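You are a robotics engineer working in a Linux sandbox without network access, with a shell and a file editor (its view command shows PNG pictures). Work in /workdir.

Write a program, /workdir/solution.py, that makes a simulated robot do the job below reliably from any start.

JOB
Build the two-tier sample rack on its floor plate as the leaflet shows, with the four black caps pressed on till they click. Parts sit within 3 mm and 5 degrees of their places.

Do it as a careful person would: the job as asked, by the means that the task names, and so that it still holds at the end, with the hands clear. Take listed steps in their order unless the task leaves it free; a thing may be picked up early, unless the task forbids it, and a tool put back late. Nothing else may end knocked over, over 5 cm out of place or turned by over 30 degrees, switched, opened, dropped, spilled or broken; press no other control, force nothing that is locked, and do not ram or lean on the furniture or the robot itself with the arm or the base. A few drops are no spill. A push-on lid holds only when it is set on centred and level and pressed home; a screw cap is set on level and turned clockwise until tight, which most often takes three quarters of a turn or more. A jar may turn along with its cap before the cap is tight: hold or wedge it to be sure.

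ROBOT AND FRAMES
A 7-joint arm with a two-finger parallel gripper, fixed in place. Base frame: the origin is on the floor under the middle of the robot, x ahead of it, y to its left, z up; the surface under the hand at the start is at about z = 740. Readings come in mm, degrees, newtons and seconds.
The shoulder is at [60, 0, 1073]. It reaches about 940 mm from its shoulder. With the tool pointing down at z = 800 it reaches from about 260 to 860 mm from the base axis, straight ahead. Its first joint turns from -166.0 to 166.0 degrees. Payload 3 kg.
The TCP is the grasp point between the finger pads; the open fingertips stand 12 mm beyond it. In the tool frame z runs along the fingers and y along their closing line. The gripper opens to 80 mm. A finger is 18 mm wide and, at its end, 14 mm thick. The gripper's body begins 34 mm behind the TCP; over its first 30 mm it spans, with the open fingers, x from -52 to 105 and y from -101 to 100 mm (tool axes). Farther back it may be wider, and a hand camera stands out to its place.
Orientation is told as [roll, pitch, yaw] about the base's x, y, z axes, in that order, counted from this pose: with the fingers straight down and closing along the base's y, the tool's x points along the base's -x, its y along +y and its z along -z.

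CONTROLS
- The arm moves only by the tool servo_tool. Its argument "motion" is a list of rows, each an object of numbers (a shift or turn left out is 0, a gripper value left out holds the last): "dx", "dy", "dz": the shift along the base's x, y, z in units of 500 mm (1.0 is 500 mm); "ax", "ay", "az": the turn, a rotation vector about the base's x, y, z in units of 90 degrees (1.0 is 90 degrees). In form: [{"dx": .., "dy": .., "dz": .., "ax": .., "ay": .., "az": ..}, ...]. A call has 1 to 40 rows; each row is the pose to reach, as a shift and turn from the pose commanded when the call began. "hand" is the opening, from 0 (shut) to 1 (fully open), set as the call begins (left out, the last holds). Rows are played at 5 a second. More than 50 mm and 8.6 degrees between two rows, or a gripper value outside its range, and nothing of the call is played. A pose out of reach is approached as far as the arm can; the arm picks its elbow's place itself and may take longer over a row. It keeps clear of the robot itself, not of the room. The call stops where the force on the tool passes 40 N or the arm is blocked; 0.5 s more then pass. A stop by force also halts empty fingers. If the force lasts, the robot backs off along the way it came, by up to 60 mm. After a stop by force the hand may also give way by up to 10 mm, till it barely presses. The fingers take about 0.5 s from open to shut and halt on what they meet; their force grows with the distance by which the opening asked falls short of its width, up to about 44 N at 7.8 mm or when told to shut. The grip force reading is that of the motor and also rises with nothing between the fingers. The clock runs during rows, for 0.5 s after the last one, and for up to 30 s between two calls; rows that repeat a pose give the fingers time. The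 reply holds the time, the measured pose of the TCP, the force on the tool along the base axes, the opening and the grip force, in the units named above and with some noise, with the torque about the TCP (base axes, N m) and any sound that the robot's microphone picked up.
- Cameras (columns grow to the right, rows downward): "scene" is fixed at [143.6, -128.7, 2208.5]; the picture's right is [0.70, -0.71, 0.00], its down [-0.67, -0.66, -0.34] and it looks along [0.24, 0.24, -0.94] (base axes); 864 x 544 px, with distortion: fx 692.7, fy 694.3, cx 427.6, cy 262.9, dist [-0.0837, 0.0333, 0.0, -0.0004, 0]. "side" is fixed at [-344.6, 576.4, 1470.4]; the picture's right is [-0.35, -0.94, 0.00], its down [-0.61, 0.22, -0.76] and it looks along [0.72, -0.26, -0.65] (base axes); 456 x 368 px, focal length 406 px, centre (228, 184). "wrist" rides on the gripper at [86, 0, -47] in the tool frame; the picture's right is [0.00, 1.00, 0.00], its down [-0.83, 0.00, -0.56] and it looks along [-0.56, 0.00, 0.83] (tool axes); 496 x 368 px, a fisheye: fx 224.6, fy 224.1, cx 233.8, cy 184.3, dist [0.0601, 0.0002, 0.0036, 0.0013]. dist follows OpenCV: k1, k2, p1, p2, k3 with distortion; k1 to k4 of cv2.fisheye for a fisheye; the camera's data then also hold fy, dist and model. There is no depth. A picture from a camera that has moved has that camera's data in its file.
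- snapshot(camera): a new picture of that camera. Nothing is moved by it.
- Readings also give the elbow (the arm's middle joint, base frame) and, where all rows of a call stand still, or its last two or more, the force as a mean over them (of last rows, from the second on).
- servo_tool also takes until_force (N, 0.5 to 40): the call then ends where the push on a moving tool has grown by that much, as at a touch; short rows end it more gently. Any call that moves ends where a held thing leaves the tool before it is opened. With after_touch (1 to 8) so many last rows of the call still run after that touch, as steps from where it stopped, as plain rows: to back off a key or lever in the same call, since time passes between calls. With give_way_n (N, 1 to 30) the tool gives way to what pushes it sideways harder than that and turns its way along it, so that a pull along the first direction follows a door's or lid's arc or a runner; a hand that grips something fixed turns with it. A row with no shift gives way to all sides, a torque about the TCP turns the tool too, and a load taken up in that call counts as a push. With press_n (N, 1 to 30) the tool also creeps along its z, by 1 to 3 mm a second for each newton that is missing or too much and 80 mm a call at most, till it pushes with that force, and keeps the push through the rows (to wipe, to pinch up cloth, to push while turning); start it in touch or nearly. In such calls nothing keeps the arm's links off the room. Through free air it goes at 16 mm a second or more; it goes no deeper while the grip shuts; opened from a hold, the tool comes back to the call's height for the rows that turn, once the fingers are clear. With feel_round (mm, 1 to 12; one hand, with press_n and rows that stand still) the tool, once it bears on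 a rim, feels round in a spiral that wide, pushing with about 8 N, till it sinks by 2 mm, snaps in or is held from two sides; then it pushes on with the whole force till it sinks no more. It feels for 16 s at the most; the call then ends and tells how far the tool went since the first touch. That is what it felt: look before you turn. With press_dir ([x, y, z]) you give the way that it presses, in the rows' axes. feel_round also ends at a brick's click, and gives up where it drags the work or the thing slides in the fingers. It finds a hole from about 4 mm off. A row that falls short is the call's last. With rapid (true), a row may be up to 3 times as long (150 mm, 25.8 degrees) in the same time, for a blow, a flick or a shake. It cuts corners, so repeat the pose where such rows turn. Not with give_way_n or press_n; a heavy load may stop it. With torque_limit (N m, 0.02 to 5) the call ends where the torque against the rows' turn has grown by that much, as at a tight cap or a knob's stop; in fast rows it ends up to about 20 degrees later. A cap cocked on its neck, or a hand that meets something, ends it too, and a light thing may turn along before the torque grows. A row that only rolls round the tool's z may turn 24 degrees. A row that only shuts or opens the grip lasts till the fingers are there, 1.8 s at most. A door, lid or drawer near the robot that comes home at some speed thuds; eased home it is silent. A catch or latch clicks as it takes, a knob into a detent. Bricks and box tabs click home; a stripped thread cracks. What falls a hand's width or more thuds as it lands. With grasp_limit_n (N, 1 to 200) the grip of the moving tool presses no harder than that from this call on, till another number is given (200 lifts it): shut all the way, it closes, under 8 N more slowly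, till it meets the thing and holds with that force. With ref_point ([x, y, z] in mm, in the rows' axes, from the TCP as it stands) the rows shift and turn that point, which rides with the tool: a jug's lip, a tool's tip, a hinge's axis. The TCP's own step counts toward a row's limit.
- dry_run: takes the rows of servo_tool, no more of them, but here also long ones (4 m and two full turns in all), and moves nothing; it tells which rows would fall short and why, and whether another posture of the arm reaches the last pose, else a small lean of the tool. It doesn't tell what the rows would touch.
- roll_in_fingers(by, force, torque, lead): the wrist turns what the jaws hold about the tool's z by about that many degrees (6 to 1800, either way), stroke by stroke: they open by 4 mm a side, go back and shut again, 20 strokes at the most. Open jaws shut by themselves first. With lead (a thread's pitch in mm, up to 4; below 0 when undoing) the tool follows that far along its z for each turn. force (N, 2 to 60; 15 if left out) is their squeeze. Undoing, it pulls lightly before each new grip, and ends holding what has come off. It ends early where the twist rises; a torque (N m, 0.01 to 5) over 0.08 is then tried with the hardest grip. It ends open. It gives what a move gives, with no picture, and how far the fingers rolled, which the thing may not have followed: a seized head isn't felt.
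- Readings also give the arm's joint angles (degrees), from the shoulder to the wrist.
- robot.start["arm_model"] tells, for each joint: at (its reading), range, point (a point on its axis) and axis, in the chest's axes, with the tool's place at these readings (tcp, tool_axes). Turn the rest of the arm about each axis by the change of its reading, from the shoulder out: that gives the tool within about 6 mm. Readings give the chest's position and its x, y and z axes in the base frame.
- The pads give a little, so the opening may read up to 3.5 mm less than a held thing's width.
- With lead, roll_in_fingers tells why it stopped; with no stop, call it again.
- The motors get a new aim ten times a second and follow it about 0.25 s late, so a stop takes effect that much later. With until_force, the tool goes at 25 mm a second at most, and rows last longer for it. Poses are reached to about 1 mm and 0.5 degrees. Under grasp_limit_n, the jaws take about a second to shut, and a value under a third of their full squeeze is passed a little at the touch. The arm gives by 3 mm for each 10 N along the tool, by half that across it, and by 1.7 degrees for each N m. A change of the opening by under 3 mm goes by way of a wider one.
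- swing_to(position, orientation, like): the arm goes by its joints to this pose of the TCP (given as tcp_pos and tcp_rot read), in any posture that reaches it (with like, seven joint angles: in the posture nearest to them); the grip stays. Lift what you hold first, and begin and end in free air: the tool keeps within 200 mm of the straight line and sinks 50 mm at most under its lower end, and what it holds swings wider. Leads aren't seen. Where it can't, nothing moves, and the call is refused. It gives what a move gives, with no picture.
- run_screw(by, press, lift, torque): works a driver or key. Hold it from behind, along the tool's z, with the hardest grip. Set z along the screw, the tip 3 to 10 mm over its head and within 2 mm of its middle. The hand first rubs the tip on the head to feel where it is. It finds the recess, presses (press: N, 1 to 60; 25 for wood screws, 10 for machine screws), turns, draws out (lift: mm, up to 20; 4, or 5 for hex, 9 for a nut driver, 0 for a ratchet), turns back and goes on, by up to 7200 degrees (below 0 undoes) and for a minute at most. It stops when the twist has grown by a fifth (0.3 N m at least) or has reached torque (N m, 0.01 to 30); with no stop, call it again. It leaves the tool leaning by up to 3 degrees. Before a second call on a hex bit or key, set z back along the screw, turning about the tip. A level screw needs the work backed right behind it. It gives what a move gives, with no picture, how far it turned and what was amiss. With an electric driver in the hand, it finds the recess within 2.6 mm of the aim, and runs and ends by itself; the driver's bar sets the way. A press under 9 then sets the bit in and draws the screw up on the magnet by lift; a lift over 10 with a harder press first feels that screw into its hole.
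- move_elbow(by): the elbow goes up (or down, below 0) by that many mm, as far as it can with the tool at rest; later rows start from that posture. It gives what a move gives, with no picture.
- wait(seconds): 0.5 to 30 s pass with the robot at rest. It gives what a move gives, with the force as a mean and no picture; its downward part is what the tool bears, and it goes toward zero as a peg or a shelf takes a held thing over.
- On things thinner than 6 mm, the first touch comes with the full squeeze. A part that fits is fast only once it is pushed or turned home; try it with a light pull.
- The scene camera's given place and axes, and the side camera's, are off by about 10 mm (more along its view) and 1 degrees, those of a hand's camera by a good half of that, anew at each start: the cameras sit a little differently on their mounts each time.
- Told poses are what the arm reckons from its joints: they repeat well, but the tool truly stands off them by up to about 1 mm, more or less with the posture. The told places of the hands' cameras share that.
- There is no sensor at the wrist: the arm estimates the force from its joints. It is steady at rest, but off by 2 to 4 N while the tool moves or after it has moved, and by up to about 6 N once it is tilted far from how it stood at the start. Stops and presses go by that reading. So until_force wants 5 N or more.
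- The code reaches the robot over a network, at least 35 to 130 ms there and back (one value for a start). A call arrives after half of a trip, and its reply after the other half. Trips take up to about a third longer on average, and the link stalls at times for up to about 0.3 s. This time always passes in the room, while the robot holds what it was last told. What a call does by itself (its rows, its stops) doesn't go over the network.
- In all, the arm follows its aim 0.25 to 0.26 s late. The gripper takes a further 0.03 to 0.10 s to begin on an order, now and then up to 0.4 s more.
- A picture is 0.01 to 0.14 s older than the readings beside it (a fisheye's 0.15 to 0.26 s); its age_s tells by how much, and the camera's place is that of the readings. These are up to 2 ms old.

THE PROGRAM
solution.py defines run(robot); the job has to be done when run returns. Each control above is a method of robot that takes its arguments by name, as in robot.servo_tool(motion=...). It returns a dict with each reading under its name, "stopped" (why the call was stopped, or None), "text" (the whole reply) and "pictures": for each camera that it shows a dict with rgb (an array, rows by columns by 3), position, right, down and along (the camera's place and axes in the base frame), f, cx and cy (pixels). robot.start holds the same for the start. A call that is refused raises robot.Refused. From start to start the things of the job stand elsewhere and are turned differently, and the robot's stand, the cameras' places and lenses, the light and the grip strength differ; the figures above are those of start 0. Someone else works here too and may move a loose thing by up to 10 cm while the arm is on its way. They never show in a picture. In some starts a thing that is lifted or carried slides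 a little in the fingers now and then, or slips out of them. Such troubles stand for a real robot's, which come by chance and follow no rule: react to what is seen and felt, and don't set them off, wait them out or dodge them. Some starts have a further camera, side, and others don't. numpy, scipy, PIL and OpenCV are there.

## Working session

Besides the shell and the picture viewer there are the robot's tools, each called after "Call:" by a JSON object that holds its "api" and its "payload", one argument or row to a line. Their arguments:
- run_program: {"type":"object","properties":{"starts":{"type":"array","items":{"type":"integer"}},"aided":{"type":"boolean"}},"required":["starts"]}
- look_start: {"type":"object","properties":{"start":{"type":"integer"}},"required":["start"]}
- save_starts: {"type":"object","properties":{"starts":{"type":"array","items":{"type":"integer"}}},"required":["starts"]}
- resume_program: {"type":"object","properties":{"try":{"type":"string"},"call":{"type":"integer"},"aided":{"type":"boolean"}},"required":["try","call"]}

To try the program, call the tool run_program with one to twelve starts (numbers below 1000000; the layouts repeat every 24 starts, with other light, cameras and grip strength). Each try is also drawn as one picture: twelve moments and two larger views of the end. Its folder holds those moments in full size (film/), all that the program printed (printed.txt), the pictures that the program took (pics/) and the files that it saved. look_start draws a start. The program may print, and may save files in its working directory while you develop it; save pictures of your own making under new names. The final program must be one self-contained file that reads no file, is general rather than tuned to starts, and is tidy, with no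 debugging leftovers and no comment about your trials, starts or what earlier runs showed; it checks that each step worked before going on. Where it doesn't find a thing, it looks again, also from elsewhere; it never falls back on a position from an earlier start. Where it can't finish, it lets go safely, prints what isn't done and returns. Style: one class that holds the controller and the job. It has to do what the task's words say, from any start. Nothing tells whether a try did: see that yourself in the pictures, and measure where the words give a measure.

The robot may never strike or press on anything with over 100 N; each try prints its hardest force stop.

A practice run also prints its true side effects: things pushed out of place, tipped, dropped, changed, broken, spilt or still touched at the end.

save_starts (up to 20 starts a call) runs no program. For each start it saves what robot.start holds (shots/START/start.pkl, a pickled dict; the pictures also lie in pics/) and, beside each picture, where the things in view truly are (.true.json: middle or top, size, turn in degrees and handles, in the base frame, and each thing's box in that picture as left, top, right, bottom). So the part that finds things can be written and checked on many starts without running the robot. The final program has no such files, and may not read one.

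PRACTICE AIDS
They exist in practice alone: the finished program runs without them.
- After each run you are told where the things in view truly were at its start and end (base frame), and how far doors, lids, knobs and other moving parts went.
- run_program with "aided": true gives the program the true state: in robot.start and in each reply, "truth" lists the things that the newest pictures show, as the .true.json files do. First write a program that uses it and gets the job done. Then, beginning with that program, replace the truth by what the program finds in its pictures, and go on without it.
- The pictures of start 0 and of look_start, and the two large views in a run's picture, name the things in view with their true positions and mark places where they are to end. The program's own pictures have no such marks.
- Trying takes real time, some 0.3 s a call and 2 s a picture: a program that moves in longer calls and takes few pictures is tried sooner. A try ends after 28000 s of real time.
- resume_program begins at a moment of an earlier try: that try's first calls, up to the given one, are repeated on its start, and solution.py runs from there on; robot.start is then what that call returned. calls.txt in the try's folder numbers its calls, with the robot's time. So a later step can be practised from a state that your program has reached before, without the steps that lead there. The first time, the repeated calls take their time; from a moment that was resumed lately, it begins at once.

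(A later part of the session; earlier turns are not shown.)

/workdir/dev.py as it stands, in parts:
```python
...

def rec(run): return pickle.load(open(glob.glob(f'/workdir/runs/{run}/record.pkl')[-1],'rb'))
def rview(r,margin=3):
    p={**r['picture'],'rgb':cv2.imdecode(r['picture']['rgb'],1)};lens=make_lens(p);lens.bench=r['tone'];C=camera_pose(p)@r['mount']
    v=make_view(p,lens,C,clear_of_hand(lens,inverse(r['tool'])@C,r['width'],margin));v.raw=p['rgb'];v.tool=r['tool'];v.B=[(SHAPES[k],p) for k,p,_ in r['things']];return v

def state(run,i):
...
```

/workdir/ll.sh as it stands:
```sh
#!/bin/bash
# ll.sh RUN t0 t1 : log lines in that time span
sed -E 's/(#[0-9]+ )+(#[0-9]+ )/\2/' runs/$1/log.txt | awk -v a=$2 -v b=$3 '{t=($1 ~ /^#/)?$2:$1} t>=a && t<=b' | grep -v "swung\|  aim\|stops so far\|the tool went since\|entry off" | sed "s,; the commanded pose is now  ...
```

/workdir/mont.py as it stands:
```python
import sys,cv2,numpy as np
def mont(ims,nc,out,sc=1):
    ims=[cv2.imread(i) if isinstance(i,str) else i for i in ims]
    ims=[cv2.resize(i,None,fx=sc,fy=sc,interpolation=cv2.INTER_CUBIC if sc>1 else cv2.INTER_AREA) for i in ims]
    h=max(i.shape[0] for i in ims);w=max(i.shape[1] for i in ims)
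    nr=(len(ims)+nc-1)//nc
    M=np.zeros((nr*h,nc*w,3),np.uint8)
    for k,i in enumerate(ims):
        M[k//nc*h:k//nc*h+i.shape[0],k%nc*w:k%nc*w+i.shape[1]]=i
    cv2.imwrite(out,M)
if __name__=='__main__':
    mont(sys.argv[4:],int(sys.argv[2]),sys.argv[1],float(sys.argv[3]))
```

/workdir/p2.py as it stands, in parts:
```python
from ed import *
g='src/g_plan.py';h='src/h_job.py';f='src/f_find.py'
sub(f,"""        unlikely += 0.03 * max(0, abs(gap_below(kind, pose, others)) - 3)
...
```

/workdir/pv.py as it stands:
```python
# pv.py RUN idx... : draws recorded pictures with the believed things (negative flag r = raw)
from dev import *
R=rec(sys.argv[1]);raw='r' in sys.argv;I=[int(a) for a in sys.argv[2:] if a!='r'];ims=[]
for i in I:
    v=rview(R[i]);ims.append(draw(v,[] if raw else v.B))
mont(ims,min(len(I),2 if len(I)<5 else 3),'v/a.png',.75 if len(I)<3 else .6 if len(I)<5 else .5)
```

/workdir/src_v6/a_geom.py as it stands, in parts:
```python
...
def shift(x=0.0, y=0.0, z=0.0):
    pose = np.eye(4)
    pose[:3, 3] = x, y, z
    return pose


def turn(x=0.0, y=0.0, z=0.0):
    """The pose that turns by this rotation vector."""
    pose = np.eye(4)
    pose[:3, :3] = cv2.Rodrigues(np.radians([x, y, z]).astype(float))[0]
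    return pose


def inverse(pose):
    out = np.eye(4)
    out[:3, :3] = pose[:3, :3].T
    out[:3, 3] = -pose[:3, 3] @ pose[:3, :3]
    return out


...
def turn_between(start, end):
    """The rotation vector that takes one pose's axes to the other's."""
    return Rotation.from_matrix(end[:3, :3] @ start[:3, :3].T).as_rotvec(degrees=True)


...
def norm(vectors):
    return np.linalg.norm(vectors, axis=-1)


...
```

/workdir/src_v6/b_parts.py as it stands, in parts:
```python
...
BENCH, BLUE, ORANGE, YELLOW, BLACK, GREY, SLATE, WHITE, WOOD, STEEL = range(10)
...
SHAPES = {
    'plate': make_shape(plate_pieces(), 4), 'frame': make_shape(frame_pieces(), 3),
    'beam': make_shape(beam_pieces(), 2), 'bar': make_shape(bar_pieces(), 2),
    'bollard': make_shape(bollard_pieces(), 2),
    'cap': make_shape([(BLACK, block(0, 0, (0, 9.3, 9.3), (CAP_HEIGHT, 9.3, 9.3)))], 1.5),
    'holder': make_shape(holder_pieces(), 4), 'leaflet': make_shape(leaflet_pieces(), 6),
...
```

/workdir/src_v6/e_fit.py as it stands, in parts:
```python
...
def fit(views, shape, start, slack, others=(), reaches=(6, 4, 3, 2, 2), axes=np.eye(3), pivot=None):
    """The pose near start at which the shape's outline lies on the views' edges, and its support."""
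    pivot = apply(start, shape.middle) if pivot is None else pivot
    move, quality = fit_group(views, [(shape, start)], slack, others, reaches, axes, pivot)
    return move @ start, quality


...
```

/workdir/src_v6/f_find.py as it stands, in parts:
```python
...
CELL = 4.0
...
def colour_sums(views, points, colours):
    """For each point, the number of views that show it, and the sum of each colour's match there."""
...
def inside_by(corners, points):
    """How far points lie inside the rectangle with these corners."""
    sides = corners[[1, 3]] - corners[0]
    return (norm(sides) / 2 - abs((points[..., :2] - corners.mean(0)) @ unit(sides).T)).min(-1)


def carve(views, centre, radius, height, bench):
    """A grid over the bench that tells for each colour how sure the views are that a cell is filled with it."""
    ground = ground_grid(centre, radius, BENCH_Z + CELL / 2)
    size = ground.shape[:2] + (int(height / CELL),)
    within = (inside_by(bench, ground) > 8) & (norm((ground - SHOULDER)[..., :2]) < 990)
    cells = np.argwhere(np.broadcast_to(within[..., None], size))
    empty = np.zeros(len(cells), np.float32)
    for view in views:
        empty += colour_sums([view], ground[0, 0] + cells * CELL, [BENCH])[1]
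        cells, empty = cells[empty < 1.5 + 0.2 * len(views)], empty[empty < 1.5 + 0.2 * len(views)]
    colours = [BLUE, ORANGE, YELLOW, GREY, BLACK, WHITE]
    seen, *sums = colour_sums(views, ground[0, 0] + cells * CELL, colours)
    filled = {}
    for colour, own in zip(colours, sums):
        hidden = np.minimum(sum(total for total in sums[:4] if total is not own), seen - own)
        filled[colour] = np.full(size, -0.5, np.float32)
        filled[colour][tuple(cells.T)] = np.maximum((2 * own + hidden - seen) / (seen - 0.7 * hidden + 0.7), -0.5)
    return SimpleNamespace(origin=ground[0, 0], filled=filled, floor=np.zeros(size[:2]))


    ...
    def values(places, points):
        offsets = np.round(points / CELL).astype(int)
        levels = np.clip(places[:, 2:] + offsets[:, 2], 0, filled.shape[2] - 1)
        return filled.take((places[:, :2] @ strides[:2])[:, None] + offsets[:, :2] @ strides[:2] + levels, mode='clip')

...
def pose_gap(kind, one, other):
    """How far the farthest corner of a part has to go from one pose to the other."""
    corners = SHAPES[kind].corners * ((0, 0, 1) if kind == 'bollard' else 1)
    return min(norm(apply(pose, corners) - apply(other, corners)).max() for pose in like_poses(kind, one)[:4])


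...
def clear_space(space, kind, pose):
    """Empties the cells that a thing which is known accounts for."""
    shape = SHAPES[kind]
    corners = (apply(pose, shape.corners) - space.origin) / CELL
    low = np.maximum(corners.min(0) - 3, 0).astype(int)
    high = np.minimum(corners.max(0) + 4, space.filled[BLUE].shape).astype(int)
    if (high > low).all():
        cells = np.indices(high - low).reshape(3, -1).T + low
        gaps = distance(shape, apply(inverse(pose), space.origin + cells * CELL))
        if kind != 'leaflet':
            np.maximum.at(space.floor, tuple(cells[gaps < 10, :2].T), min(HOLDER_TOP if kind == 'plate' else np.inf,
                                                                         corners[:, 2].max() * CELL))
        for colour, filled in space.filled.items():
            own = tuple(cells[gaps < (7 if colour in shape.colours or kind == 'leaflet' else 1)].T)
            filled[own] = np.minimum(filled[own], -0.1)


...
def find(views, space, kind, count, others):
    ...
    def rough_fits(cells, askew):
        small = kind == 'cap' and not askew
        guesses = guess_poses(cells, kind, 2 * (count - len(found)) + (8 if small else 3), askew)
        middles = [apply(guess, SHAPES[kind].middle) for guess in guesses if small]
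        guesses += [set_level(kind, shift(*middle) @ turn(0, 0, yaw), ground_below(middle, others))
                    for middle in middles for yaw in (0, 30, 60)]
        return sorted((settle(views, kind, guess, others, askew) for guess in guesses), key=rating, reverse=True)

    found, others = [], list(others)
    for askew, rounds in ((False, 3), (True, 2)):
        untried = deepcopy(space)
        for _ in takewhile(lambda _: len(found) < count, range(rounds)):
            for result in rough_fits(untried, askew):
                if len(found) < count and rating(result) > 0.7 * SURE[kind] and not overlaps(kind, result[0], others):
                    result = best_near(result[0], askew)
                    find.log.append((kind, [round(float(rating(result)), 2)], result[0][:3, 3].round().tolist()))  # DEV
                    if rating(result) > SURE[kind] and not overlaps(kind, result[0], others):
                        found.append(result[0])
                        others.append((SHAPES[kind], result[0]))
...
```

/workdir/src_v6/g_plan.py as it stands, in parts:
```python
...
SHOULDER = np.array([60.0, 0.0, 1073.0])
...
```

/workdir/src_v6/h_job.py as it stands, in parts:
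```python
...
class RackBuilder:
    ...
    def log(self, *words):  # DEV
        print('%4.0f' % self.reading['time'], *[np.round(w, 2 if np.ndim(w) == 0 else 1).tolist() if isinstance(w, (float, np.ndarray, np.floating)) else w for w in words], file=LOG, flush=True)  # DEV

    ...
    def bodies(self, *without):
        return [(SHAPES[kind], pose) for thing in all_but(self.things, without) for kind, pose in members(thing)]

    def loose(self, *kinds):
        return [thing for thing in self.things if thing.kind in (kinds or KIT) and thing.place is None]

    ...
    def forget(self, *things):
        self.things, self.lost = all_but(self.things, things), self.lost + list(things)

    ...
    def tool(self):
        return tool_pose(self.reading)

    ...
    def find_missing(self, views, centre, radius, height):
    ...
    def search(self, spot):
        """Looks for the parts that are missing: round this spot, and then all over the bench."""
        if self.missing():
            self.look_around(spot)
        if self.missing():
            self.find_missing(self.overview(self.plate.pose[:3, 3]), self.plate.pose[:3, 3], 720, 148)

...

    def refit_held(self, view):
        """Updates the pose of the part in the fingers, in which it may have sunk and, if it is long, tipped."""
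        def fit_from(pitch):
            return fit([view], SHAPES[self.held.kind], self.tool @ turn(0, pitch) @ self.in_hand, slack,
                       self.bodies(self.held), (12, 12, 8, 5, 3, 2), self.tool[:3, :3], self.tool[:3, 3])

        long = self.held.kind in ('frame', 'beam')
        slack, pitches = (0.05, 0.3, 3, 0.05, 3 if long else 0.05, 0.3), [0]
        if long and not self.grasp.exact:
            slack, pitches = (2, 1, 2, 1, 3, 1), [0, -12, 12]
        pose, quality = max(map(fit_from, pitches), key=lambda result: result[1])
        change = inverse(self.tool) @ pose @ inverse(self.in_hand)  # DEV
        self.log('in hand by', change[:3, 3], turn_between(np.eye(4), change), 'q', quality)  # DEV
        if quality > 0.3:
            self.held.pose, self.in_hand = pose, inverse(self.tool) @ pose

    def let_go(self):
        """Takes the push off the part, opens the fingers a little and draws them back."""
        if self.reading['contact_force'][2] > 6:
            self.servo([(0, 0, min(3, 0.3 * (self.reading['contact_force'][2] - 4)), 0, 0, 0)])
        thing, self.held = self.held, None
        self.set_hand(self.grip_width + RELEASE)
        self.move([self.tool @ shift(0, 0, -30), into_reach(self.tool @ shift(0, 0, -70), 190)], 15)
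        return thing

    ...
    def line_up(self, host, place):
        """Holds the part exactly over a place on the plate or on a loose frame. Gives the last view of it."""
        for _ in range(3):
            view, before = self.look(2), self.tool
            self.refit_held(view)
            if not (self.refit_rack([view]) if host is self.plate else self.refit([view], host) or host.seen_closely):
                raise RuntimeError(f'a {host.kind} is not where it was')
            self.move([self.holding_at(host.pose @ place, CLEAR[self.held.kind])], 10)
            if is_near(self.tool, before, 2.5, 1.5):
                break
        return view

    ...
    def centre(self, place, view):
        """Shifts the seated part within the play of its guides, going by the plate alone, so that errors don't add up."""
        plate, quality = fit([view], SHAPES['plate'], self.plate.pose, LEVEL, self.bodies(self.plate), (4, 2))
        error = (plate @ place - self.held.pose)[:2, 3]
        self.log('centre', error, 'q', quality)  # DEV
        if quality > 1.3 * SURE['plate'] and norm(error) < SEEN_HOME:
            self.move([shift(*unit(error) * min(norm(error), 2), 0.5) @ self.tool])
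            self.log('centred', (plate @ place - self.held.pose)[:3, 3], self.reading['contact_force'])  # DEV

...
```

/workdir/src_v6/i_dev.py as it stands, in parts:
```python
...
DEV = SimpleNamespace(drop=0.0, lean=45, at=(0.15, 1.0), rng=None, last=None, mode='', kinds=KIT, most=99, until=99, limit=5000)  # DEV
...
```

```bash
cd /workdir; cat > t30.py <<'E'
from dev import *
import resource
def mem(tag): print(tag, resource.getrusage(resource.RUSAGE_SELF).ru_maxrss//1024,'MB', round(time.process_time(),1),'s',flush=True)
mem('start')
R=rec('033_start49');R=R[:22];mem('rec')
mount=R[20]['mount'];tone=R[20]['tone'];bench=R[20]['bench']
V=[rview({**r,'mount':mount,'tone':tone},14) for r in R[:16]]
for v in V[1:]: v.lens=V[0].lens
mem('views')
b=state('033_start49',20);b.forget(*b.loose());b.clutter=None
mem('state')
sp=carve(V,b.plate.pose[:3,3],720,148,bench);mem('carve');print([float(f.sum()) for f in sp.filled.values()]);del sp
b.find_missing(V,b.plate.pose[:3,3],720,148);mem('find')
print([(t.kind,t.pose[:2,3].round(1).tolist()) for t in b.loose()])
E
python3 t30.py; W=200 ./ll.sh 033_start55 480 530; W=200 ./ll.sh 033_start55 1045 1090
```

```text
start 86 MB 1.0 s
rec 115 MB 1.0 s
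views 402 MB 4.4 s
state 402 MB 4.4 s
carve 589 MB 16.8 s
[-2218439.5, -2282579.0, -2294908.5, -2009989.875, -1907561.125, -1895740.0]
 101 missing {'bollard': 1, 'cap': 1}
find 677 MB 230.5 s
[('frame', [106.9, 743.1]), ('frame', [439.9, 561.5]), ('frame', [241.9, 572.5]), ('frame', [273.4, 700.3]), ('beam', [144.9, 524.1]), ('beam', [128.7, 401.1]), ('beam', [299.2, 258.7]), ('beam', [362.3, 250.4]), ('bar', [437.6, 107.3]), ('bar', [535.2, 244.2]), ('bar', [487.2, 310.0]), ('bar', [771.5, 153.2]), ('bar', [683.8, 34.4]), ('bar', [645.0, 176.0]), ('bollard', [-99.7, 701.4]), ('cap', [39.3, 549.2]), ('cap', [377.4, 659.0]), ('cap', [302.9, 812.8])]
#50  480 refit beam None [262,-347,740] by 0.69 q 0.96
 486 width 11 off [0.0,-0.7,0.1] [-1.0,-0.8,-1.3]
#51  491 in hand by [0.0,0.4,-1.2] [0.0,-0.8,0.0] q 0.51
 491 rack by [-1.1,-1.0,0.0] -0.18 q 0.81
 499 seat [0.2,-0.0,-4.1] [-0.8,1.5,2.7]
 499 centre [0.7,1.3] q 0.76
 500 centred [0.4,0.1,4.6] [-1.5,2.4,2.3]
#52  505 rack by [0.1,0.7,0.0] -0.21 q 0.77
 505 PLACED beam [-0.0,0.2,-0.0] [0.0,0.0,0.4] q 0.11
 505 TROUBLE a beam is not seen in its place 
#57  525 rack by [1.0,-0.2,0.0] 0.34 q 0.7
 525 found beam [584,-154,820] 45 rack 0.0
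 525 missing {}
 525 aside beam None [404,-448,740] 0.0
 525 PICK beam tilt 45 [548,-16,845,-37,-24,122] grasp [20,-0.0,15] open 30 cost 1.65
#109 1048 refit cap None [686,191,740] by 1.98 q 0.91
1053 width 18 off [0.1,0.9,0.4] [-2.2,0.5,0.0]
#110 1058 in hand by [0.0,0.2,-1.8] [-0.0,-0.0,0.1] q 0.54
1058 rack by [0.3,0.3,0.0] -0.14 q 0.8
1065 seat [-0.3,-0.3,2.8] [-0.6,0.3,0.3]
#111 1070 rack by [-0.1,-0.1,0.0] 0.15 q 0.8
1070 PLACED cap [-1.0,-0.2,0.0] [0.0,0.0,-0.0] q 0.66
1076   >> heard: snap [446,-22,988] 0.0
1076   >> stopped in row 4: the force on the tool passed its limit at 40 N (the readings are from after the stop) [446,-22,988] 0.0
1076 cap pressed 0.06 [-1.0,1.3,-0.6] clicked True
#115 1090 rack by [0.6,0.1,0.0] -0.21 q 0.73
1090 missing {}
```

```bash
cd /workdir; python3 - <<'E'
import glob,re,collections
D=collections.defaultdict(list)
for f in sorted(glob.glob('runs/03[23]*/log.txt')):
    seat=None;q=None
    for l in open(f):
        m=re.search(r'in hand by .* q ([-\d.]+)',l)
        if m:q=float(m[1])
        m=re.search(r' (seat|pushed|felt) \[(.*?)\] \[(.*?)\]',l)
        if m: seat=(float(m[2].split(',')[2]),float(m[3].split(',')[2]))
        m=re.search(r'PLACED (\w+) .* q ([-\d.]+)',l)
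        if m: D[m[1]].append((seat[0],seat[1],q,float(m[2]),f[5:16]))
import numpy as np
for k,v in D.items():
    a=np.array([x[:4] for x in v]);print(k,len(v),'height pct',np.percentile(a[:,0],[0,5,25,50,75,95,100]).round(1),'inhand q',np.percentile(a[:,2],[0,5,25,50]).round(2))
    print('  lowest',sorted(v)[:5])
E
python3 pv.py 033_start55 51 52
```

```text
bollard 26 height pct [-0.1  0.2  0.4  0.7  0.9  1.3  1.9] inhand q [0.22 0.38 0.6  0.63]
  lowest [(-0.1, -0.6, 0.22, 0.48, '033_start50'), (0.2, -0.4, 0.63, 0.52, '033_start50'), (0.3, -0.3, 0.46, 0.51, '033_start49'), (0.3, -0.3, 0.62, 0.56, '033_start52'), (0.3, 0.3, 0.69, 0.58, '033_start55')]
frame 52 height pct [-1.3 -0.5  0.   0.4  0.7  1.1  1.4] inhand q [0.4  0.45 0.56 0.61]
  lowest [(-1.3, -1.2, 0.46, 0.79, '033_start55'), (-0.9, -1.2, 0.44, 0.72, '032_start52'), (-0.5, -3.8, 0.59, 0.76, '033_start54'), (-0.5, -2.7, 0.57, 0.8, '032_start53'), (-0.3, -0.3, 0.61, 0.78, '032_start52')]
beam 54 height pct [-4.1  0.1  0.3  0.7  1.1  1.7  2. ] inhand q [0.51 0.85 0.91 0.93]
  lowest [(-4.1, 2.7, 0.51, 0.11, '033_start55'), (-0.3, -0.6, 0.85, 0.84, '033_start55'), (-0.0, 1.2, 0.95, 0.94, '033_start55'), (0.1, 0.8, 0.96, 0.96, '033_start55'), (0.2, -0.6, 0.95, 0.97, '032_start53')]
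bar 77 height pct [-4.9 -1.5  0.   0.5  0.7  1.3  2.2] inhand q [0.36 0.51 0.61 0.74]
  lowest [(-4.9, -0.3, 0.59, 0.97, '032_start52'), (-2.3, 3.5, 0.54, 0.96, '033_start52'), (-2.0, 1.7, 0.58, 0.97, '032_start69'), (-2.0, 6.0, 0.65, 0.98, '033_start52'), (-1.4, 0.0, 0.59, 0.97, '032_start69')]
cap 48 height pct [-0.7 -0.1  0.8  1.2  1.5  2.5  2.8] inhand q [0.3  0.46 0.61 0.7 ]
  lowest [(-0.7, -2.6, 0.63, 0.82, '033_start50'), (-0.6, -0.8, 0.32, 0.57, '033_start49'), (-0.2, -1.8, 0.3, 0.59, '033_start50'), (0.1, -0.9, 0.56, 0.3, '033_start57'), (0.3, -1.5, 0.53, 0.88, '032_start56')]
```

View /workdir/v/a.png

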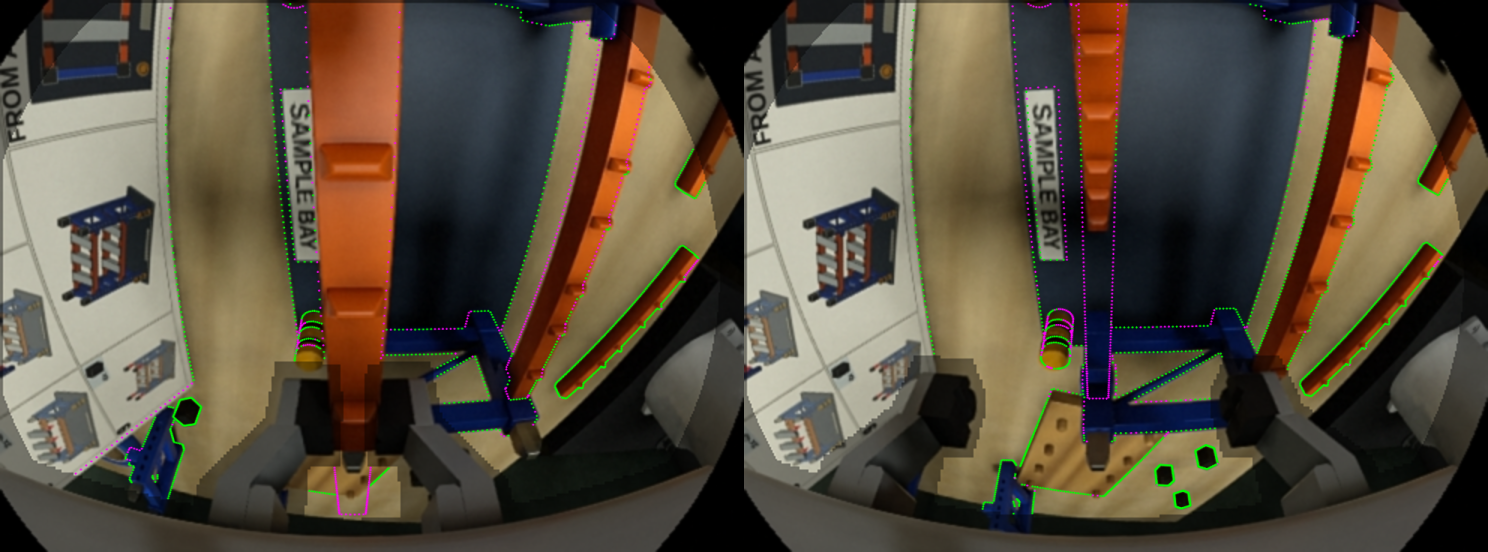

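```bash
cd /workdir; cat src/e_fit.py | sed -n 60,118p; cat > t31.py <<'E'
from dev import *
import os
out=[]
for d in sorted(glob.glob('runs/'+sys.argv[1])):
    if not os.path.exists(d+'/record.pkl'): continue
    R=rec(d[5:])
    for i,r in enumerate(R):
        if not any(r['held']): continue
        n=r['held'].index(True);k,p,_=r['things'][n]
        if k not in('beam','bar','frame'): continue
        v=rview(r,2);T=r['tool'];B=v.B[:n]+v.B[n+1:];long=k!='bar'
        ih=inverse(T)@p
        p0,q0=fit([v],SHAPES[k],p,(0.05,.3,3,.05,3 if long else .05,.3),B,(12,12,8,5,3,2),T[:3,:3],T[:3,3])
        res=[]
        for x in range(-70,71,14):
            pp,q=fit([v],SHAPES[k],T@shift(x)@ih,(4,.3,3,.05,3 if long else .05,.3),B,(12,8,5,3,2),T[:3,:3],T[:3,3])
            res.append((round(q,2),round((inverse(T)@pp@inverse(ih))[0,3],1)))
        near=max([x for x in res if abs(x[1])<5],default=(0,0));far=max([x for x in res if abs(x[1])>=5],default=(0,0))
        print(d[5:],i,k,round(q0,2),*map(float,near),*map(float,far),flush=True)
E
export OMP_NUM_THREADS=1; (timeout 560 python3 t31.py '033_start5[57]' > o1.txt &  timeout 560 python3 t31.py '033_start5[02]' > o2.txt; wait); sort -k3,3 -s o1.txt o2.txt | cut -c10-
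```

```text
    trust = np.concatenate([line.trust * line.share for line in lines])
    step, stiffness = np.zeros(rows.shape[1]), 1 / np.square(slack)
    for width in (0.8, 0.4, 0.25, 0.25):
        weighted = rows.T * trust / (1 + ((offsets - rows @ step) / (width * reach)) ** 2) ** 2
        step = np.linalg.solve(weighted @ rows + np.diag(stiffness), weighted @ offsets - stiffness * drift)
    return step


def support(lines):
    """The share of the outlines that lies on edges of the pictures; the worst direction counts extra."""
    share = np.concatenate([line.share for line in lines])
    found = share * np.concatenate([line.trust * ramp(abs(line.offset), 1.8, 0.8) for line in lines])
    overall = found.sum() / (share.sum() + 4)
    facing = (unit(np.vstack([line.gain[:, :2] for line in lines])) @ rod(0, 0, (0, 1), sides=12)[:6, :2].T) ** 4
    return 0.7 * overall + 0.3 * ((found @ facing + 3 * overall) / (share @ facing + 3)).min()


def fit_group(views, bodies, slack, others, reaches, axes, pivot):
    """The common move that puts the bodies' outlines on the views' edges, and their support then.

    slack tells how far they may be expected to shift along and turn about the axes.
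    """
    def match_all(move, reach):
        moved = [(shape, move @ pose) for shape, pose in bodies]
        return [match_edges(view, *body, moved[:number] + moved[number + 1:] + list(others), reach)
                for view in views for number, body in enumerate(moved)]

    move, drift = np.eye(4), np.zeros(6)
    for reach in reaches:
        lines = match_all(move, reach)
        rows = np.vstack([edge_rows(line, pivot + axes @ drift[:3], axes) for line in lines])
        drift += solve_edges(rows, lines, reach, drift, slack)
        move = nudge(np.eye(4), np.r_[axes @ drift[:3], axes @ drift[3:]], pivot)
    return move, support(match_all(move, 2))


def fit(views, shape, start, slack, others=(), reaches=(6, 4, 3, 2, 2), axes=np.eye(3), pivot=None):
    """The pose near start at which the shape's outline lies on the views' edges, and its support."""
    pivot = apply(start, shape.middle) if pivot is None else pivot
    move, quality = fit_group(views, [(shape, start)], slack, others, reaches, axes, pivot)
    return move @ start, quality


def fit_mount(views, plate):
    """Fits the camera's error on its mount along with the plate's pose, corrects the views, and gives both."""
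    slack = np.array([8, 8, 8, 1, 1, 1, 30, 30, 0.05, 0.01, 0.01, 5])
    drift, mount = np.zeros(12), np.eye(4)
    for reach in (14, 10, 6, 4, 3, 2, 2, 2):
        lines = [match_edges(view, SHAPES['plate'], plate, [], reach) for view in views]
        rows = np.block([[-edge_rows(line, view.pose[:3, 3], view.pose[:3, :3]),
                          edge_rows(line, plate[:3, 3], np.eye(3))] for view, line in zip(views, lines)])
        step = solve_edges(rows, lines, reach, drift, slack)
        change = shift(*step[:3]) @ turn(*step[3:6])
        drift, mount, plate = drift + step, mount @ change, nudge(plate, step[6:], plate[:3, 3])
        for view in views:
            view.pose = view.pose @ change
    return mount, plate


55 70 bar 0.61 0.83 1.7 0.41 26.5
55 73 bar 0.63 0.87 0.9 0.36 26.3
55 76 bar 0.92 0.89 -0.2 0.45 26.0
55 91 bar 0.59 0.66 2.5 0.46 27.6
55 94 bar 0.63 0.65 1.2 0.42 27.5
55 97 bar 0.57 0.64 0.6 0.28 14.7
57 54 bar 0.86 0.78 1.0 0.51 28.0
57 57 bar 0.57 0.9 0.8 0.45 69.7
57 60 bar 0.82 0.81 1.4 0.42 56.0
57 98 bar 0.59 0.81 1.2 0.42 28.7
57 101 bar 0.5 0.77 1.8 0.5 29.7
57 104 bar 0.75 0.78 0.4 0.3 -70.8
50 77 bar 0.85 0.87 1.5 0.39 -13.0
50 80 bar 0.9 0.9 -0.3 0.37 -11.0
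50 89 bar 0.93 0.93 -0.2 0.36 -13.8
50 132 bar 0.85 0.85 -0.1 0.6 11.6
50 135 bar 0.79 0.8 0.3 0.44 12.8
50 138 bar 0.81 0.9 0.6 0.57 12.8
52 72 bar 0.55 0.89 2.4 0.52 70.0
52 75 bar 0.57 0.85 0.7 0.51 70.0
52 78 bar 0.61 0.87 1.3 0.5 69.9
52 93 bar 0.54 0.76 1.2 0.52 15.0
52 96 bar 0.67 0.73 1.0 0.45 15.4
52 99 bar 0.65 0.81 1.3 0.51 15.3
55 47 beam 0.95 0.95 -1.0 0.94 8.9
55 48 beam 0.96 0.96 -1.0 0.95 -14.0
55 51 beam 0.54 0.54 0.0 0.96 65.1
55 59 beam 0.9 0.96 -0.3 0.7 56.6
55 67 beam 0.93 0.92 -2.2 0.92 -14.3
55 85 beam 0.95 0.94 -1.2 0.96 7.2
55 88 beam 0.83 0.84 0.4 0.74 -26.2
57 42 beam 0.88 0.93 -1.8 0.91 -13.9
57 45 beam 0.92 0.92 -0.9 0.92 9.2
57 88 beam 0.96 0.96 0.4 0.96 8.5
57 91 beam 0.97 0.97 -1.5 0.97 -5.5
57 94 beam 0.96 0.96 0.0 0.96 -8.8
57 95 beam 0.95 0.95 -0.0 0.94 8.5
50 71 beam 0.93 0.93 0.0 0.93 -14.0
50 74 beam 0.93 0.93 -0.1 0.93 -14.2
50 104 beam 0.9 0.91 0.5 0.9 9.2
50 113 beam 0.91 0.91 -0.4 0.51 -21.4
50 120 beam 0.96 0.95 0.6 0.77 -18.4
50 123 beam 0.95 0.95 -0.0 0.95 -14.1
52 66 beam 0.94 0.93 0.2 0.93 -9.5
52 69 beam 0.94 0.95 -0.1 0.94 -10.2
52 87 beam 0.94 0.93 0.1 0.94 7.7
52 90 beam 0.97 0.97 -0.0 0.97 7.4
55 23 frame 0.5 0.56 0.5 0.17 18.2
55 26 frame 0.86 0.85 -0.1 0.13 16.5
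55 29 frame 0.7 0.7 0.1 0.1 16.1
55 41 frame 0.46 0.71 1.1 0.12 17.4
55 44 frame 0.62 0.65 0.3 0.11 -17.4
55 79 frame 0.68 0.69 0.3 0.09 17.5
55 82 frame 0.72 0.72 0.0 0.2 -5.7
57 23 frame 0.85 0.89 -1.3 0.77 -6.6
57 26 frame 0.59 0.6 0.2 0.32 -10.2
57 36 frame 0.61 0.58 -0.3 0.13 16.5
57 39 frame 0.5 0.67 1.0 0.11 17.0
57 69 frame 0.49 0.6 0.6 0.07 16.5
57 70 frame 0.44 0.65 0.8 0.09 18.5
57 73 frame 0.68 0.68 -0.1 0.14 17.3
50 22 frame 0.72 0.86 0.5 0.23 17.3
50 31 frame 0.86 0.84 -0.1 0.31 -14.5
50 59 frame 0.83 0.84 0.3 0.3 -13.6
50 65 frame 0.56 0.55 0.2 0.15 -16.8
50 68 frame 0.61 0.67 1.0 0.29 -13.6
50 92 frame 0.68 0.68 -0.6 0.16 -19.2
50 101 frame 0.64 0.72 0.5 0.3 -13.5
52 22 frame 0.63 0.88 1.6 0.37 -6.0
52 37 frame 0.64 0.63 0.1 0.11 -31.4
52 44 frame 0.91 0.95 -1.0 0.43 10.6
52 47 frame 0.77 0.77 -0.2 0.11 16.3
52 60 frame 0.55 0.6 0.3 0.15 16.8
52 63 frame 0.6 0.62 0.2 0.12 16.8
52 81 frame 0.65 0.65 -0.3 0.15 16.3
52 84 frame 0.59 0.72 0.6 0.14 16.8
```

```bash
cd /workdir; cat ev2.py; export OMP_NUM_THREADS=1; timeout 550 python3 ev2.py runs/033_start{49,50,51,52,54,55,57}; sed -n 1,131p src/b_parts.py
```

```text
# ev2.py RUN... : own measurement of the finished rack (last 4 pictures) against the truth
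from dev import *
import os
def measure(run):
    R=rec(run);V=[rview(r,5) for r in R[-4:]];th=R[-1]['things']
    P=[p for k,p,_ in th if k=='plate'][0];P0=[p for k,p,_ in R[17]['things'] if k=='plate'][0]
    B=[(SHAPES[k],P@p) for k,p in PLACES];rest=[(SHAPES[k],p) for k,p,_ in th if k in('leaflet','holder')]
    Pm,q=fit(V,SHAPES['plate'],P,LEVEL,B+rest,(4,3,2,2))
    T=[t for r in R[-5:] for t in (r['truth'] or []) if t['name'] in KIND];pl=[t for t in T if KIND[t['name']]=='plate']
    Pt=shift(*np.array(pl[-1]['centre'][:2])-Pm[:2,3])@Pm if pl else None
    out=[]
    for n,(k,p) in enumerate(PLACES):
        m=apply(p,SHAPES[k].middle)
        f,q=fit(V,SHAPES[k],P@p,LEVEL,B[:n]+B[n+1:]+rest+[(SHAPES['plate'],Pm)],(5,3,2,2))
        own=(apply(inverse(Pm)@f,SHAPES[k].middle)-m)[:2]
        c=[apply(inverse(Pt),t['centre'])-m for t in T if KIND[t['name']]==k] if pl else [];c=[e for e in c if norm(e)<15]
        out.append(np.r_[own,c[-1][:2] if c else (np.nan,np.nan),q])
    sign=np.sign(Pm[:2,1]@(Pm[:2,3]-SHOULDER[:2]))
    return np.array(out),sign,(inverse(P0)@Pm)[:2,3],(inverse(P0)@Pt)[:2,3] if pl else None
if __name__=='__main__':
    D=pickle.load(open('ev2.pkl','rb')) if os.path.exists('ev2.pkl') else {}
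    runs=[r.split('/')[-1] for r in sys.argv[1:] if 'is built' in open(r+'/printed.txt').read()]
    for r in runs:
        if r not in D: D[r]=measure(r)
        o=D[r][0];print(r,int(D[r][1]),'own max',norm(o[:16,:2]).max().round(1),norm(o[:16,:2]).argmax(),'caps',norm(o[16:,:2]).max().round(1),'true max',np.nan_to_num(norm(o[:,2:4])).max().round(1),'plate',D[r][2],D[r][3])
    pickle.dump(D,open('ev2.pkl','wb'))
    A=np.array([D[r][0]*np.r_[[D[r][1]]*4,1] for r in runs])
    import warnings;warnings.simplefilter('ignore')
    for n,(k,p) in enumerate(PLACES):
        a=A[:,n];print(n,k.ljust(7),'own',a[:,:2].mean(0),a[:,:2].std(0),'true',np.nanmean(a[:,2:4],0),np.nanstd(a[:,2:4],0),'diff sd',np.nanstd(a[:,:2]-a[:,2:4],0),'q',a[:,4].mean().round(2))
033_start49 1 own max 2.0 6 caps 2.5 true max 0.0 plate [ 0.04 -0.08] None
033_start50 1 own max 2.4 6 caps 1.7 true max 0.0 plate [0.13 0.  ] None
033_start51 1 own max 1.7 6 caps 1.9 true max 0.0 plate [ 0.14 -0.1 ] None
033_start52 1 own max 2.9 6 caps 1.0 true max 0.0 plate [ 0.06 -0.2 ] None
033_start54 1 own max 1.6 14 caps 2.0 true max 0.0 plate [-0.08  0.07] None
033_start55 -1 own max 1.6 14 caps 1.4 true max 0.0 plate [-0.07 -0.16] None
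033_start57 1 own max 2.0 8 caps 3.3 true max 0.0 plate [ 0.13 -0.23] None
0 bollard own [0.1  0.33] [0.39 0.5 ] true [nan nan] [nan nan] diff sd [nan nan] q 0.47
1 bollard own [0.03 0.31] [0.24 0.17] true [nan nan] [nan nan] diff sd [nan nan] q 0.43
2 frame   own [ 0.47 -0.  ] [0.73 0.25] true [nan nan] [nan nan] diff sd [nan nan] q 0.5
3 frame   own [0.03 0.06] [0.29 0.41] true [nan nan] [nan nan] diff sd [nan nan] q 0.68
4 beam    own [-0.45 -0.16] [0.87 0.38] true [nan nan] [nan nan] diff sd [nan nan] q 0.55
5 beam    own [ 0.5  -0.03] [0.66 0.44] true [nan nan] [nan nan] diff sd [nan nan] q 0.7
6 bar     own [ 0.25 -1.88] [0.55 0.49] true [nan nan] [nan nan] diff sd [nan nan] q 0.83
7 bar     own [ 0.24 -0.68] [0.27 0.43] true [nan nan] [nan nan] diff sd [nan nan] q 0.81
8 bar     own [ 0.04 -1.32] [0.2  0.62] true [nan nan] [nan nan] diff sd [nan nan] q 0.88
9 frame   own [0.08 0.29] [0.41 0.54] true [nan nan] [nan nan] diff sd [nan nan] q 0.75
10 frame   own [0.11 0.15] [0.32 0.55] true [nan nan] [nan nan] diff sd [nan nan] q 0.78
11 beam    own [0.65 0.52] [0.41 0.68] true [nan nan] [nan nan] diff sd [nan nan] q 0.74
12 beam    own [0.54 0.55] [0.31 0.47] true [nan nan] [nan nan] diff sd [nan nan] q 0.65
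13 bar     own [ 0.31 -0.64] [0.25 0.46] true [nan nan] [nan nan] diff sd [nan nan] q 0.86
14 bar     own [ 0.09 -0.65] [0.63 0.54] true [nan nan] [nan nan] diff sd [nan nan] q 0.88
15 bar     own [ 0.63 -0.81] [0.37 0.41] true [nan nan] [nan nan] diff sd [nan nan] q 0.87
16 cap     own [0.44 0.19] [0.49 0.68] true [nan nan] [nan nan] diff sd [nan nan] q 0.5
17 cap     own [0.13 1.37] [0.53 1.  ] true [nan nan] [nan nan] diff sd [nan nan] q 0.59
18 cap     own [-0.47 -0.03] [0.8  0.63] true [nan nan] [nan nan] diff sd [nan nan] q 0.52
19 cap     own [-0.39  1.01] [0.45 0.91] true [nan nan] [nan nan] diff sd [nan nan] q 0.5
# ---------------------------------------------------------------- the kit and the hand

BENCH, BLUE, ORANGE, YELLOW, BLACK, GREY, SLATE, WHITE, WOOD, STEEL = range(10)
BENCH_Z = 740.0
PLATE_TOP, HOLDER_TOP = 11.0, 15.0
POST_X, POST_Y, RACK_Y, PIN_Y = 110.0, 50.0, 10.0, -70.0
TIER, RAIL_TOP, POCKET_FLOOR, POCKET_PLAY, SLOT_PITCH = 100.0, 96.0, 68.0, 14.0, 58.0
PIN_TOP, SPIGOT_HEIGHT, CAP_HEIGHT = 33.0, 20.0, 24.0
BAR_FACES = np.array([(0, 0, 1), (0, 0, -1), (0, 0, -1), (-1, 0, 0), (0, 0, -1), (1, 0, 0), (0, 0, 0), (0, 0, 0)])


def spigot(x, y, z):
    return STEEL, block(x, y, (z, 6, 6), (z + 14, 6, 6), (z + SPIGOT_HEIGHT, 3.5, 3.5))


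def plate_pieces():
    pieces = [(SLATE, box((-140, 140), (-85, 85), (3, PLATE_TOP))),
              (WHITE, box((-56, 56), (-80, -62), (PLATE_TOP, PLATE_TOP + 0.3)))]
    for x in (-POST_X, POST_X):
        pieces += [spigot(x, RACK_Y + y, PLATE_TOP) for y in (-POST_Y, POST_Y)]
        pieces.append((STEEL, rod(x, PIN_Y, (PLATE_TOP, 5), (PIN_TOP, 5), sides=8)))
    return pieces


def frame_pieces():
    """An end frame stands on z = 0 with its posts along y and its pockets toward +x."""
    brace = apply(shift(0, 0, 56) @ turn(-60.7), rod(0, 0, (-47, 2.5), (47, 2.5), sides=6))
    pieces = [(BLUE, brace)] + [(BLUE, box((-6, 6), (-42, 42), z)) for z in ((16.5, 30.5), (82, RAIL_TOP))]
    for y in (-POST_Y, POST_Y):
        pieces += [(BLUE, block(0, y, (0, 8.8, 8.8), (TIER, 8.8, 8.8))), spigot(0, y, TIER),
                   (BLUE, box((8.5, 22), (y - 9.5, y + 9.5), (65, POCKET_FLOOR)))]
        pieces += [(BLUE, box((8.5, 22), (y + 7 * side, y + 9.5 * side), (67, 79))) for side in (-1, 1)]
    return pieces


def beam_pieces():
    ribs = [slot * SLOT_PITCH + side for slot in (-1, 0, 1) for side in (-17, 17)]
    return [(ORANGE, block(0, 0, (0, 97, 5), (3, 99.7, 6), (18, 99.7, 6)))] + [
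        (ORANGE, block(x, 0, (17.5, 3.2, 5.9), (23, 0.7, 3.5))) for x in ribs]


def bar_pieces():
    """A bar has a skin on each face, in the order of BAR_FACES."""
    skins = [box((-13, 13), (-56, 56), (15.8, 16)), box((-12, 12), (-42, 42), (0, 0.2))]
    for side in (-1, 1):
        skins += [box((-13, 13), (42 * side, 56 * side), (13.3, 13.5)),
                  box((12 * side, 12.5 * side), (-42, 42), (0.2, 15.8))]
    return [(GREY, skin) for skin in skins] + [(STEEL, box((-12.4, 12.4), (-55.9, 55.9), (13.5, 15.8))),
                                               (STEEL, box((-12, 12), (-41.9, 41.9), (0.2, 13.5)))]


def bollard_pieces():
    bands = [(YELLOW, 0, 12), (BLACK, 12, 18), (YELLOW, 18, 30), (BLACK, 30, 36)]
    return [(colour, rod(0, 0, (low, 10), (high, 10))) for colour, low, high in bands] + [
        (YELLOW, rod(0, 0, (36, 10), (42.5, 10), (46, 6)))]


def holder_pieces():
    return [(WOOD, box((-120, 120), (-70, 70), (0, HOLDER_TOP)))] + [
        (STEEL, block(x, y, (HOLDER_TOP, 9, 1.5), (HOLDER_TOP + 8, 9, 1.5)))
        for x in (-93, -31, 31, 93) for y in (-POST_Y, POST_Y)]


def leaflet_pieces():
    """The leaflet leans back, toward +y, on a prop."""
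    return [(WHITE, apply(turn(-30), box((-210, 210), (0, 2), (2, 305)))),
            (STEEL, np.vstack([box((-205, 205), (8, 240), [0]), box((-205, 205), [155], [255])]))]


SHAPES = {
    'plate': make_shape(plate_pieces(), 4), 'frame': make_shape(frame_pieces(), 3),
    'beam': make_shape(beam_pieces(), 2), 'bar': make_shape(bar_pieces(), 2),
    'bollard': make_shape(bollard_pieces(), 2),
    'cap': make_shape([(BLACK, block(0, 0, (0, 9.3, 9.3), (CAP_HEIGHT, 9.3, 9.3)))], 1.5),
    'holder': make_shape(holder_pieces(), 4), 'leaflet': make_shape(leaflet_pieces(), 6),
}
KIT = {'frame': 4, 'beam': 4, 'bar': 6, 'bollard': 2, 'cap': 4}
# The turns in which a thing can come to rest; in the first it is upright.
RESTS = {
    'frame': [turn(), turn(0, -90), turn(0, 79), turn(0, 90), turn(0, 101), turn(0, -79), turn(0, -101),
              turn(9), turn(-9), turn(0, 25), turn(0, -25), turn(90), turn(-90)],
    'beam': [turn(), turn(90)], 'bar': [turn(), turn(0, 90), turn(0, 180)],
    'bollard': [turn(), turn(0, 90), turn(0, 180)], 'cap': [turn(), turn(0, 90)],
}
# Turns all round, for a part that has fallen against other things.
ASKEW = {
    'frame': [turn(0, pitch) @ turn(roll) for pitch in range(-75, 76, 15)
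              for roll in range(0, 360, 15 + abs(pitch) // 5)],
    'beam': [turn(0, pitch) @ turn(roll) for pitch in range(0, 91, 6) for roll in range(0, 360, 45)],
    'bar': [turn(pitch) @ turn(0, roll) for pitch in range(0, 90, 10) for roll in range(0, 360, 30)],
    'bollard': [turn(0, pitch) for pitch in range(15, 180, 15)],
    'cap': [turn(0, pitch) @ turn(0, 0, roll) for pitch in (30, 60, 90) for roll in (0, 30, 60)],
}


def make_thing(kind, pose):
    """A thing on the bench. place is its number among the rack's places; latches and caps are for frames."""
    return SimpleNamespace(kind=kind, pose=pose, place=None, seen_closely=False, latches=None, caps=[])


def members(thing):
    """The kind and pose of a thing and of each cap that has clicked onto it."""
    return [(thing.kind, thing.pose)] + [('cap', thing.pose @ cap) for cap in thing.caps]


def all_but(things, without):
    return [thing for thing in things if all(thing is not other for other in without)]


def middle_of(thing):
    return apply(thing.pose, SHAPES[thing.kind].middle)


def gap_between(thing, other):
    return distance(SHAPES[thing.kind], apply(inverse(thing.pose) @ other.pose, SHAPES[other.kind].points)).min()


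@lru_cache(maxsize=None)
def hand_shape(opening):
    """The gripper and its camera in the tool frame."""
    pieces = [block(0, 0, (-34, 18, 101), (-70, 28, 104), (-100, 32, 104)), box((-52, -20), (-14, 14), (-100, -38)),
              box((72, 106), (-14, 14), (-75, -42)), box((0, 100), (-8, 8), (-125, -62)),
              box((-25, 25), (-90, 90), (-160, -100)), rod(0, 0, (-100, 50), (-290, 60), sides=8)]
    for side in (-1, 1):
        inner = side * opening / 2
        pieces += [box((-9, 9), (inner, inner + side * 14.5), (-7, 12)),
                   np.vstack([box((-9, 9), (inner + side * 9, inner + side * 15), [-7]),
                              box((-11, 11), (inner + side * 9, inner + side * 26.5), (-34, -26))])]
    return make_shape([(STEEL, piece) for piece in pieces], 6)
```

```bash
cd /workdir; cat ed.py; python3 - <<'E'
import re
def sub(f,a,b):
    s=open(f).read();assert s.count(a)==1,(f,a,s.count(a));open(f,'w').write(s.replace(a,b))
f='src/f_find.py'
s=open(f).read();i=s.index("    size = ground.shape[:2] + (int(height / CELL),)");j=s.index("    return SimpleNamespace(origin=ground[0, 0], filled=filled")
s=s[:i]+'''    size, colours = ground.shape[:2] + (int(height / CELL),), [BLUE, ORANGE, YELLOW, GREY, BLACK, WHITE]
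    within = np.argwhere((inside_by(bench, ground) > 8) & (norm((ground - SHOULDER)[..., :2]) < 990))
    filled = {colour: np.full(size, -0.5, np.float32) for colour in colours}
    for level in range(size[2]):
        cells, empty = np.c_[within, np.full(len(within), level)], np.zeros(len(within), np.float32)
        for view in views:
            empty += colour_sums([view], ground[0, 0] + cells * CELL, [BENCH])[1]
            cells, empty = cells[empty < 1.5 + 0.2 * len(views)], empty[empty < 1.5 + 0.2 * len(views)]
        seen, *sums = colour_sums(views, ground[0, 0] + cells * CELL, colours)
        for colour, own in zip(colours, sums):
            hidden = np.minimum(sum(total for total in sums[:4] if total is not own), seen - own)
            filled[colour][tuple(cells.T)] = np.maximum((2 * own + hidden - seen) / (seen - 0.7 * hidden + 0.7), -0.5)
'''+s[j:]
open(f,'w').write(s)
sub(f,'''    found, others = [], list(others)
''','''    found, others, colour = [], list(others), SHAPES[kind].colours[0]
''')
sub(f,"untried = deepcopy(space)","untried = deepcopy(SimpleNamespace(**{**vars(space), 'filled': {colour: space.filled[colour]}}))")
sub(f,"space.filled[BLUE].shape","space.size")
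sub(f,"SimpleNamespace(origin=ground[0, 0], filled=filled, floor=np.zeros(size[:2]))","SimpleNamespace(origin=ground[0, 0], size=size, filled=filled, floor=np.zeros(size[:2]))")
f='src/h_job.py'
s=open(f).read();i=s.index("    def refit_held(self, view):");j=s.index("    def let_go(self):")
s=s[:i]+'''    def fit_held(self, view, changes, slack):
        """The best fit of the held part, starting from each of these changes of its pose in the hand."""
        fits = [fit([view], SHAPES[self.held.kind], self.tool @ change @ self.in_hand, slack, self.bodies(self.held),
                    (12, 12, 8, 5, 3, 2), self.tool[:3, :3], self.tool[:3, 3]) for change in changes]
        return max(fits, key=lambda result: result[1])

    def refit_held(self, view):
        """Updates the pose of the part in the fingers, in which it may have sunk and, if it is long, tipped."""
        long = self.held.kind in ('frame', 'beam')
        slack, pitches = (0.05, 0.3, 3, 0.05, 3 if long else 0.05, 0.3), [0]
        if long and not self.grasp.exact:
            slack, pitches = (2, 1, 2, 1, 3, 1), [0, -12, 12]
        pose, quality = self.fit_held(view, [turn(0, pitch) for pitch in pitches], slack)
        change = inverse(self.tool) @ pose @ inverse(self.in_hand)  # DEV
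        self.log('in hand by', change[:3, 3], turn_between(np.eye(4), change), 'q', quality)  # DEV
        if quality > 0.3:
            self.held.pose, self.in_hand = pose, inverse(self.tool) @ pose

    def check_hold(self, view):
        """Checks that a long part is held by its middle: it may have been moved along its length before the grip."""
        slack, steps = (3, 0.3, 3, 0.05, 1, 0.3), int(SHAPES[self.held.kind].corners[:, :2].max() / 10)
        expected = self.fit_held(view, [np.eye(4)], slack)[1]
        if steps > 1 and expected < 0.75:
            pose, quality = self.fit_held(view, [shift(10 * step) for step in range(-steps, steps + 1)], slack)
            self.log('hold', expected, quality, pose_gap(self.held.kind, pose, self.held.pose))  # DEV
            if quality > max(0.55, expected + 0.15) and pose_gap(self.held.kind, pose, self.held.pose) > 8:
                self.held.pose, self.in_hand = pose, inverse(self.tool) @ pose
                raise RuntimeError(f'a {self.held.kind} is held off its middle')

'''+s[j:]
open(f,'w').write(s)
sub(f,'''            self.refit_held(view)
            if not (self.refit_rack''','''            self.refit_held(view)
            self.check_hold(view)
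            if not (self.refit_rack''')
sub(f,'''"""Shifts the seated part within the play of its guides, going by the plate alone, so that errors don't add up."""''','''"""Shifts the seated part within the play of its guides. It goes by the plate alone, so errors don't add up."""''')
E
cat > t32.py <<'E'
from dev import *
import os
for d in sorted(glob.glob('runs/'+sys.argv[1])):
    if not os.path.exists(d+'/record.pkl'): continue
    R=rec(d[5:])
    for i,r in enumerate(R):
        if not any(r['held']): continue
        n=r['held'].index(True);k=r['things'][n][0]
        if k in('cap','bollard'): continue
        b=state(d[5:],i);b.held=b.things[n];T=r['tool'];b.in_hand=inverse(T)@b.held.pose;b.grasp=SimpleNamespace(exact=True)
        b.reading.update(tcp_pos=T[:3,3],tcp_rot=Rotation.from_matrix(T[:3,:3]@np.diag([-1.,1,-1])).as_euler('xyz',degrees=True))
        L=[];b.log=lambda *w:L.append(w);v=rview(r,2);t=time.process_time();e=''
        try: b.refit_held(v);b.check_hold(v)
        except RuntimeError as x: e=str(x)
        if L[-1][0]=='hold': print(d[9:],i,k,np.round(L[-1][1:],2),round(time.process_time()-t,1),e,flush=True)
E
export OMP_NUM_THREADS=1 OPENBLAS_NUM_THREADS=1; (timeout 500 python3 t32.py '033_start5[502]' > o1.txt & timeout 500 python3 t30.py > o2.txt; wait); cat o1.txt o2.txt
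```

```text
def sub(f,a,b):
    s=open(f).read();assert s.count(a)==1,(f,a,s.count(a));open(f,'w').write(s.replace(a,b))
def between(path,start,end,new):
    s=open(path).read();i=s.index(start);j=s.index(end,i);open(path,'w').write(s[:i]+new+s[j:])
start50 65 frame [0.55 0.55 0.26] 0.4 
start50 68 frame [0.69 0.69 2.06] 0.4 
start50 92 frame [0.67 0.68 0.84] 0.5 
start50 101 frame [0.71 0.72 0.99] 0.5 
start52 37 frame [0.64 0.64 0.81] 0.3 
start52 60 frame [0.6  0.6  0.51] 0.4 
start52 63 frame [0.61 0.65 0.43] 0.4 
start52 81 frame [0.66 0.66 0.7 ] 0.5 
start52 84 frame [0.73 0.73 1.73] 0.5 
start52 96 bar [0.73 0.73 1.13] 0.3 
start55 23 frame [0.55 0.56 0.71] 0.4 
start55 29 frame [0.69 0.69 0.37] 0.3 
start55 41 frame [0.7  0.7  2.81] 0.4 
start55 44 frame [0.64 0.65 0.56] 0.4 
start55 51 beam [ 0.52  0.94 69.84] 0.5 a beam is held off its middle
start55 79 frame [0.7  0.7  0.37] 0.5 
start55 82 frame [0.72 0.73 0.1 ] 0.6 
start55 91 bar [0.65 0.65 2.72] 0.3 
start55 94 bar [0.66 0.66 1.19] 0.3 
start55 97 bar [0.61 0.61 0.52] 0.3 
start 86 MB 0.6 s
rec 115 MB 0.6 s
views 402 MB 2.5 s
state 402 MB 2.6 s
carve 442 MB 7.9 s
[-2218439.5, -2282579.0, -2294908.5, -2009989.875, -1907561.125, -1895740.0]
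 101 missing {'bollard': 1, 'cap': 1}
find 587 MB 198.2 s
[('frame', [106.9, 743.1]), ('frame', [439.9, 561.5]), ('frame', [241.9, 572.5]), ('frame', [273.4, 700.3]), ('beam', [144.9, 524.1]), ('beam', [128.7, 401.1]), ('beam', [299.2, 258.7]), ('beam', [362.3, 250.4]), ('bar', [437.6, 107.3]), ('bar', [535.2, 244.2]), ('bar', [487.2, 310.0]), ('bar', [771.5, 153.2]), ('bar', [683.8, 34.4]), ('bar', [645.0, 176.0]), ('bollard', [-99.7, 701.4]), ('cap', [39.3, 549.2]), ('cap', [377.4, 659.0]), ('cap', [302.9, 812.8])]
```

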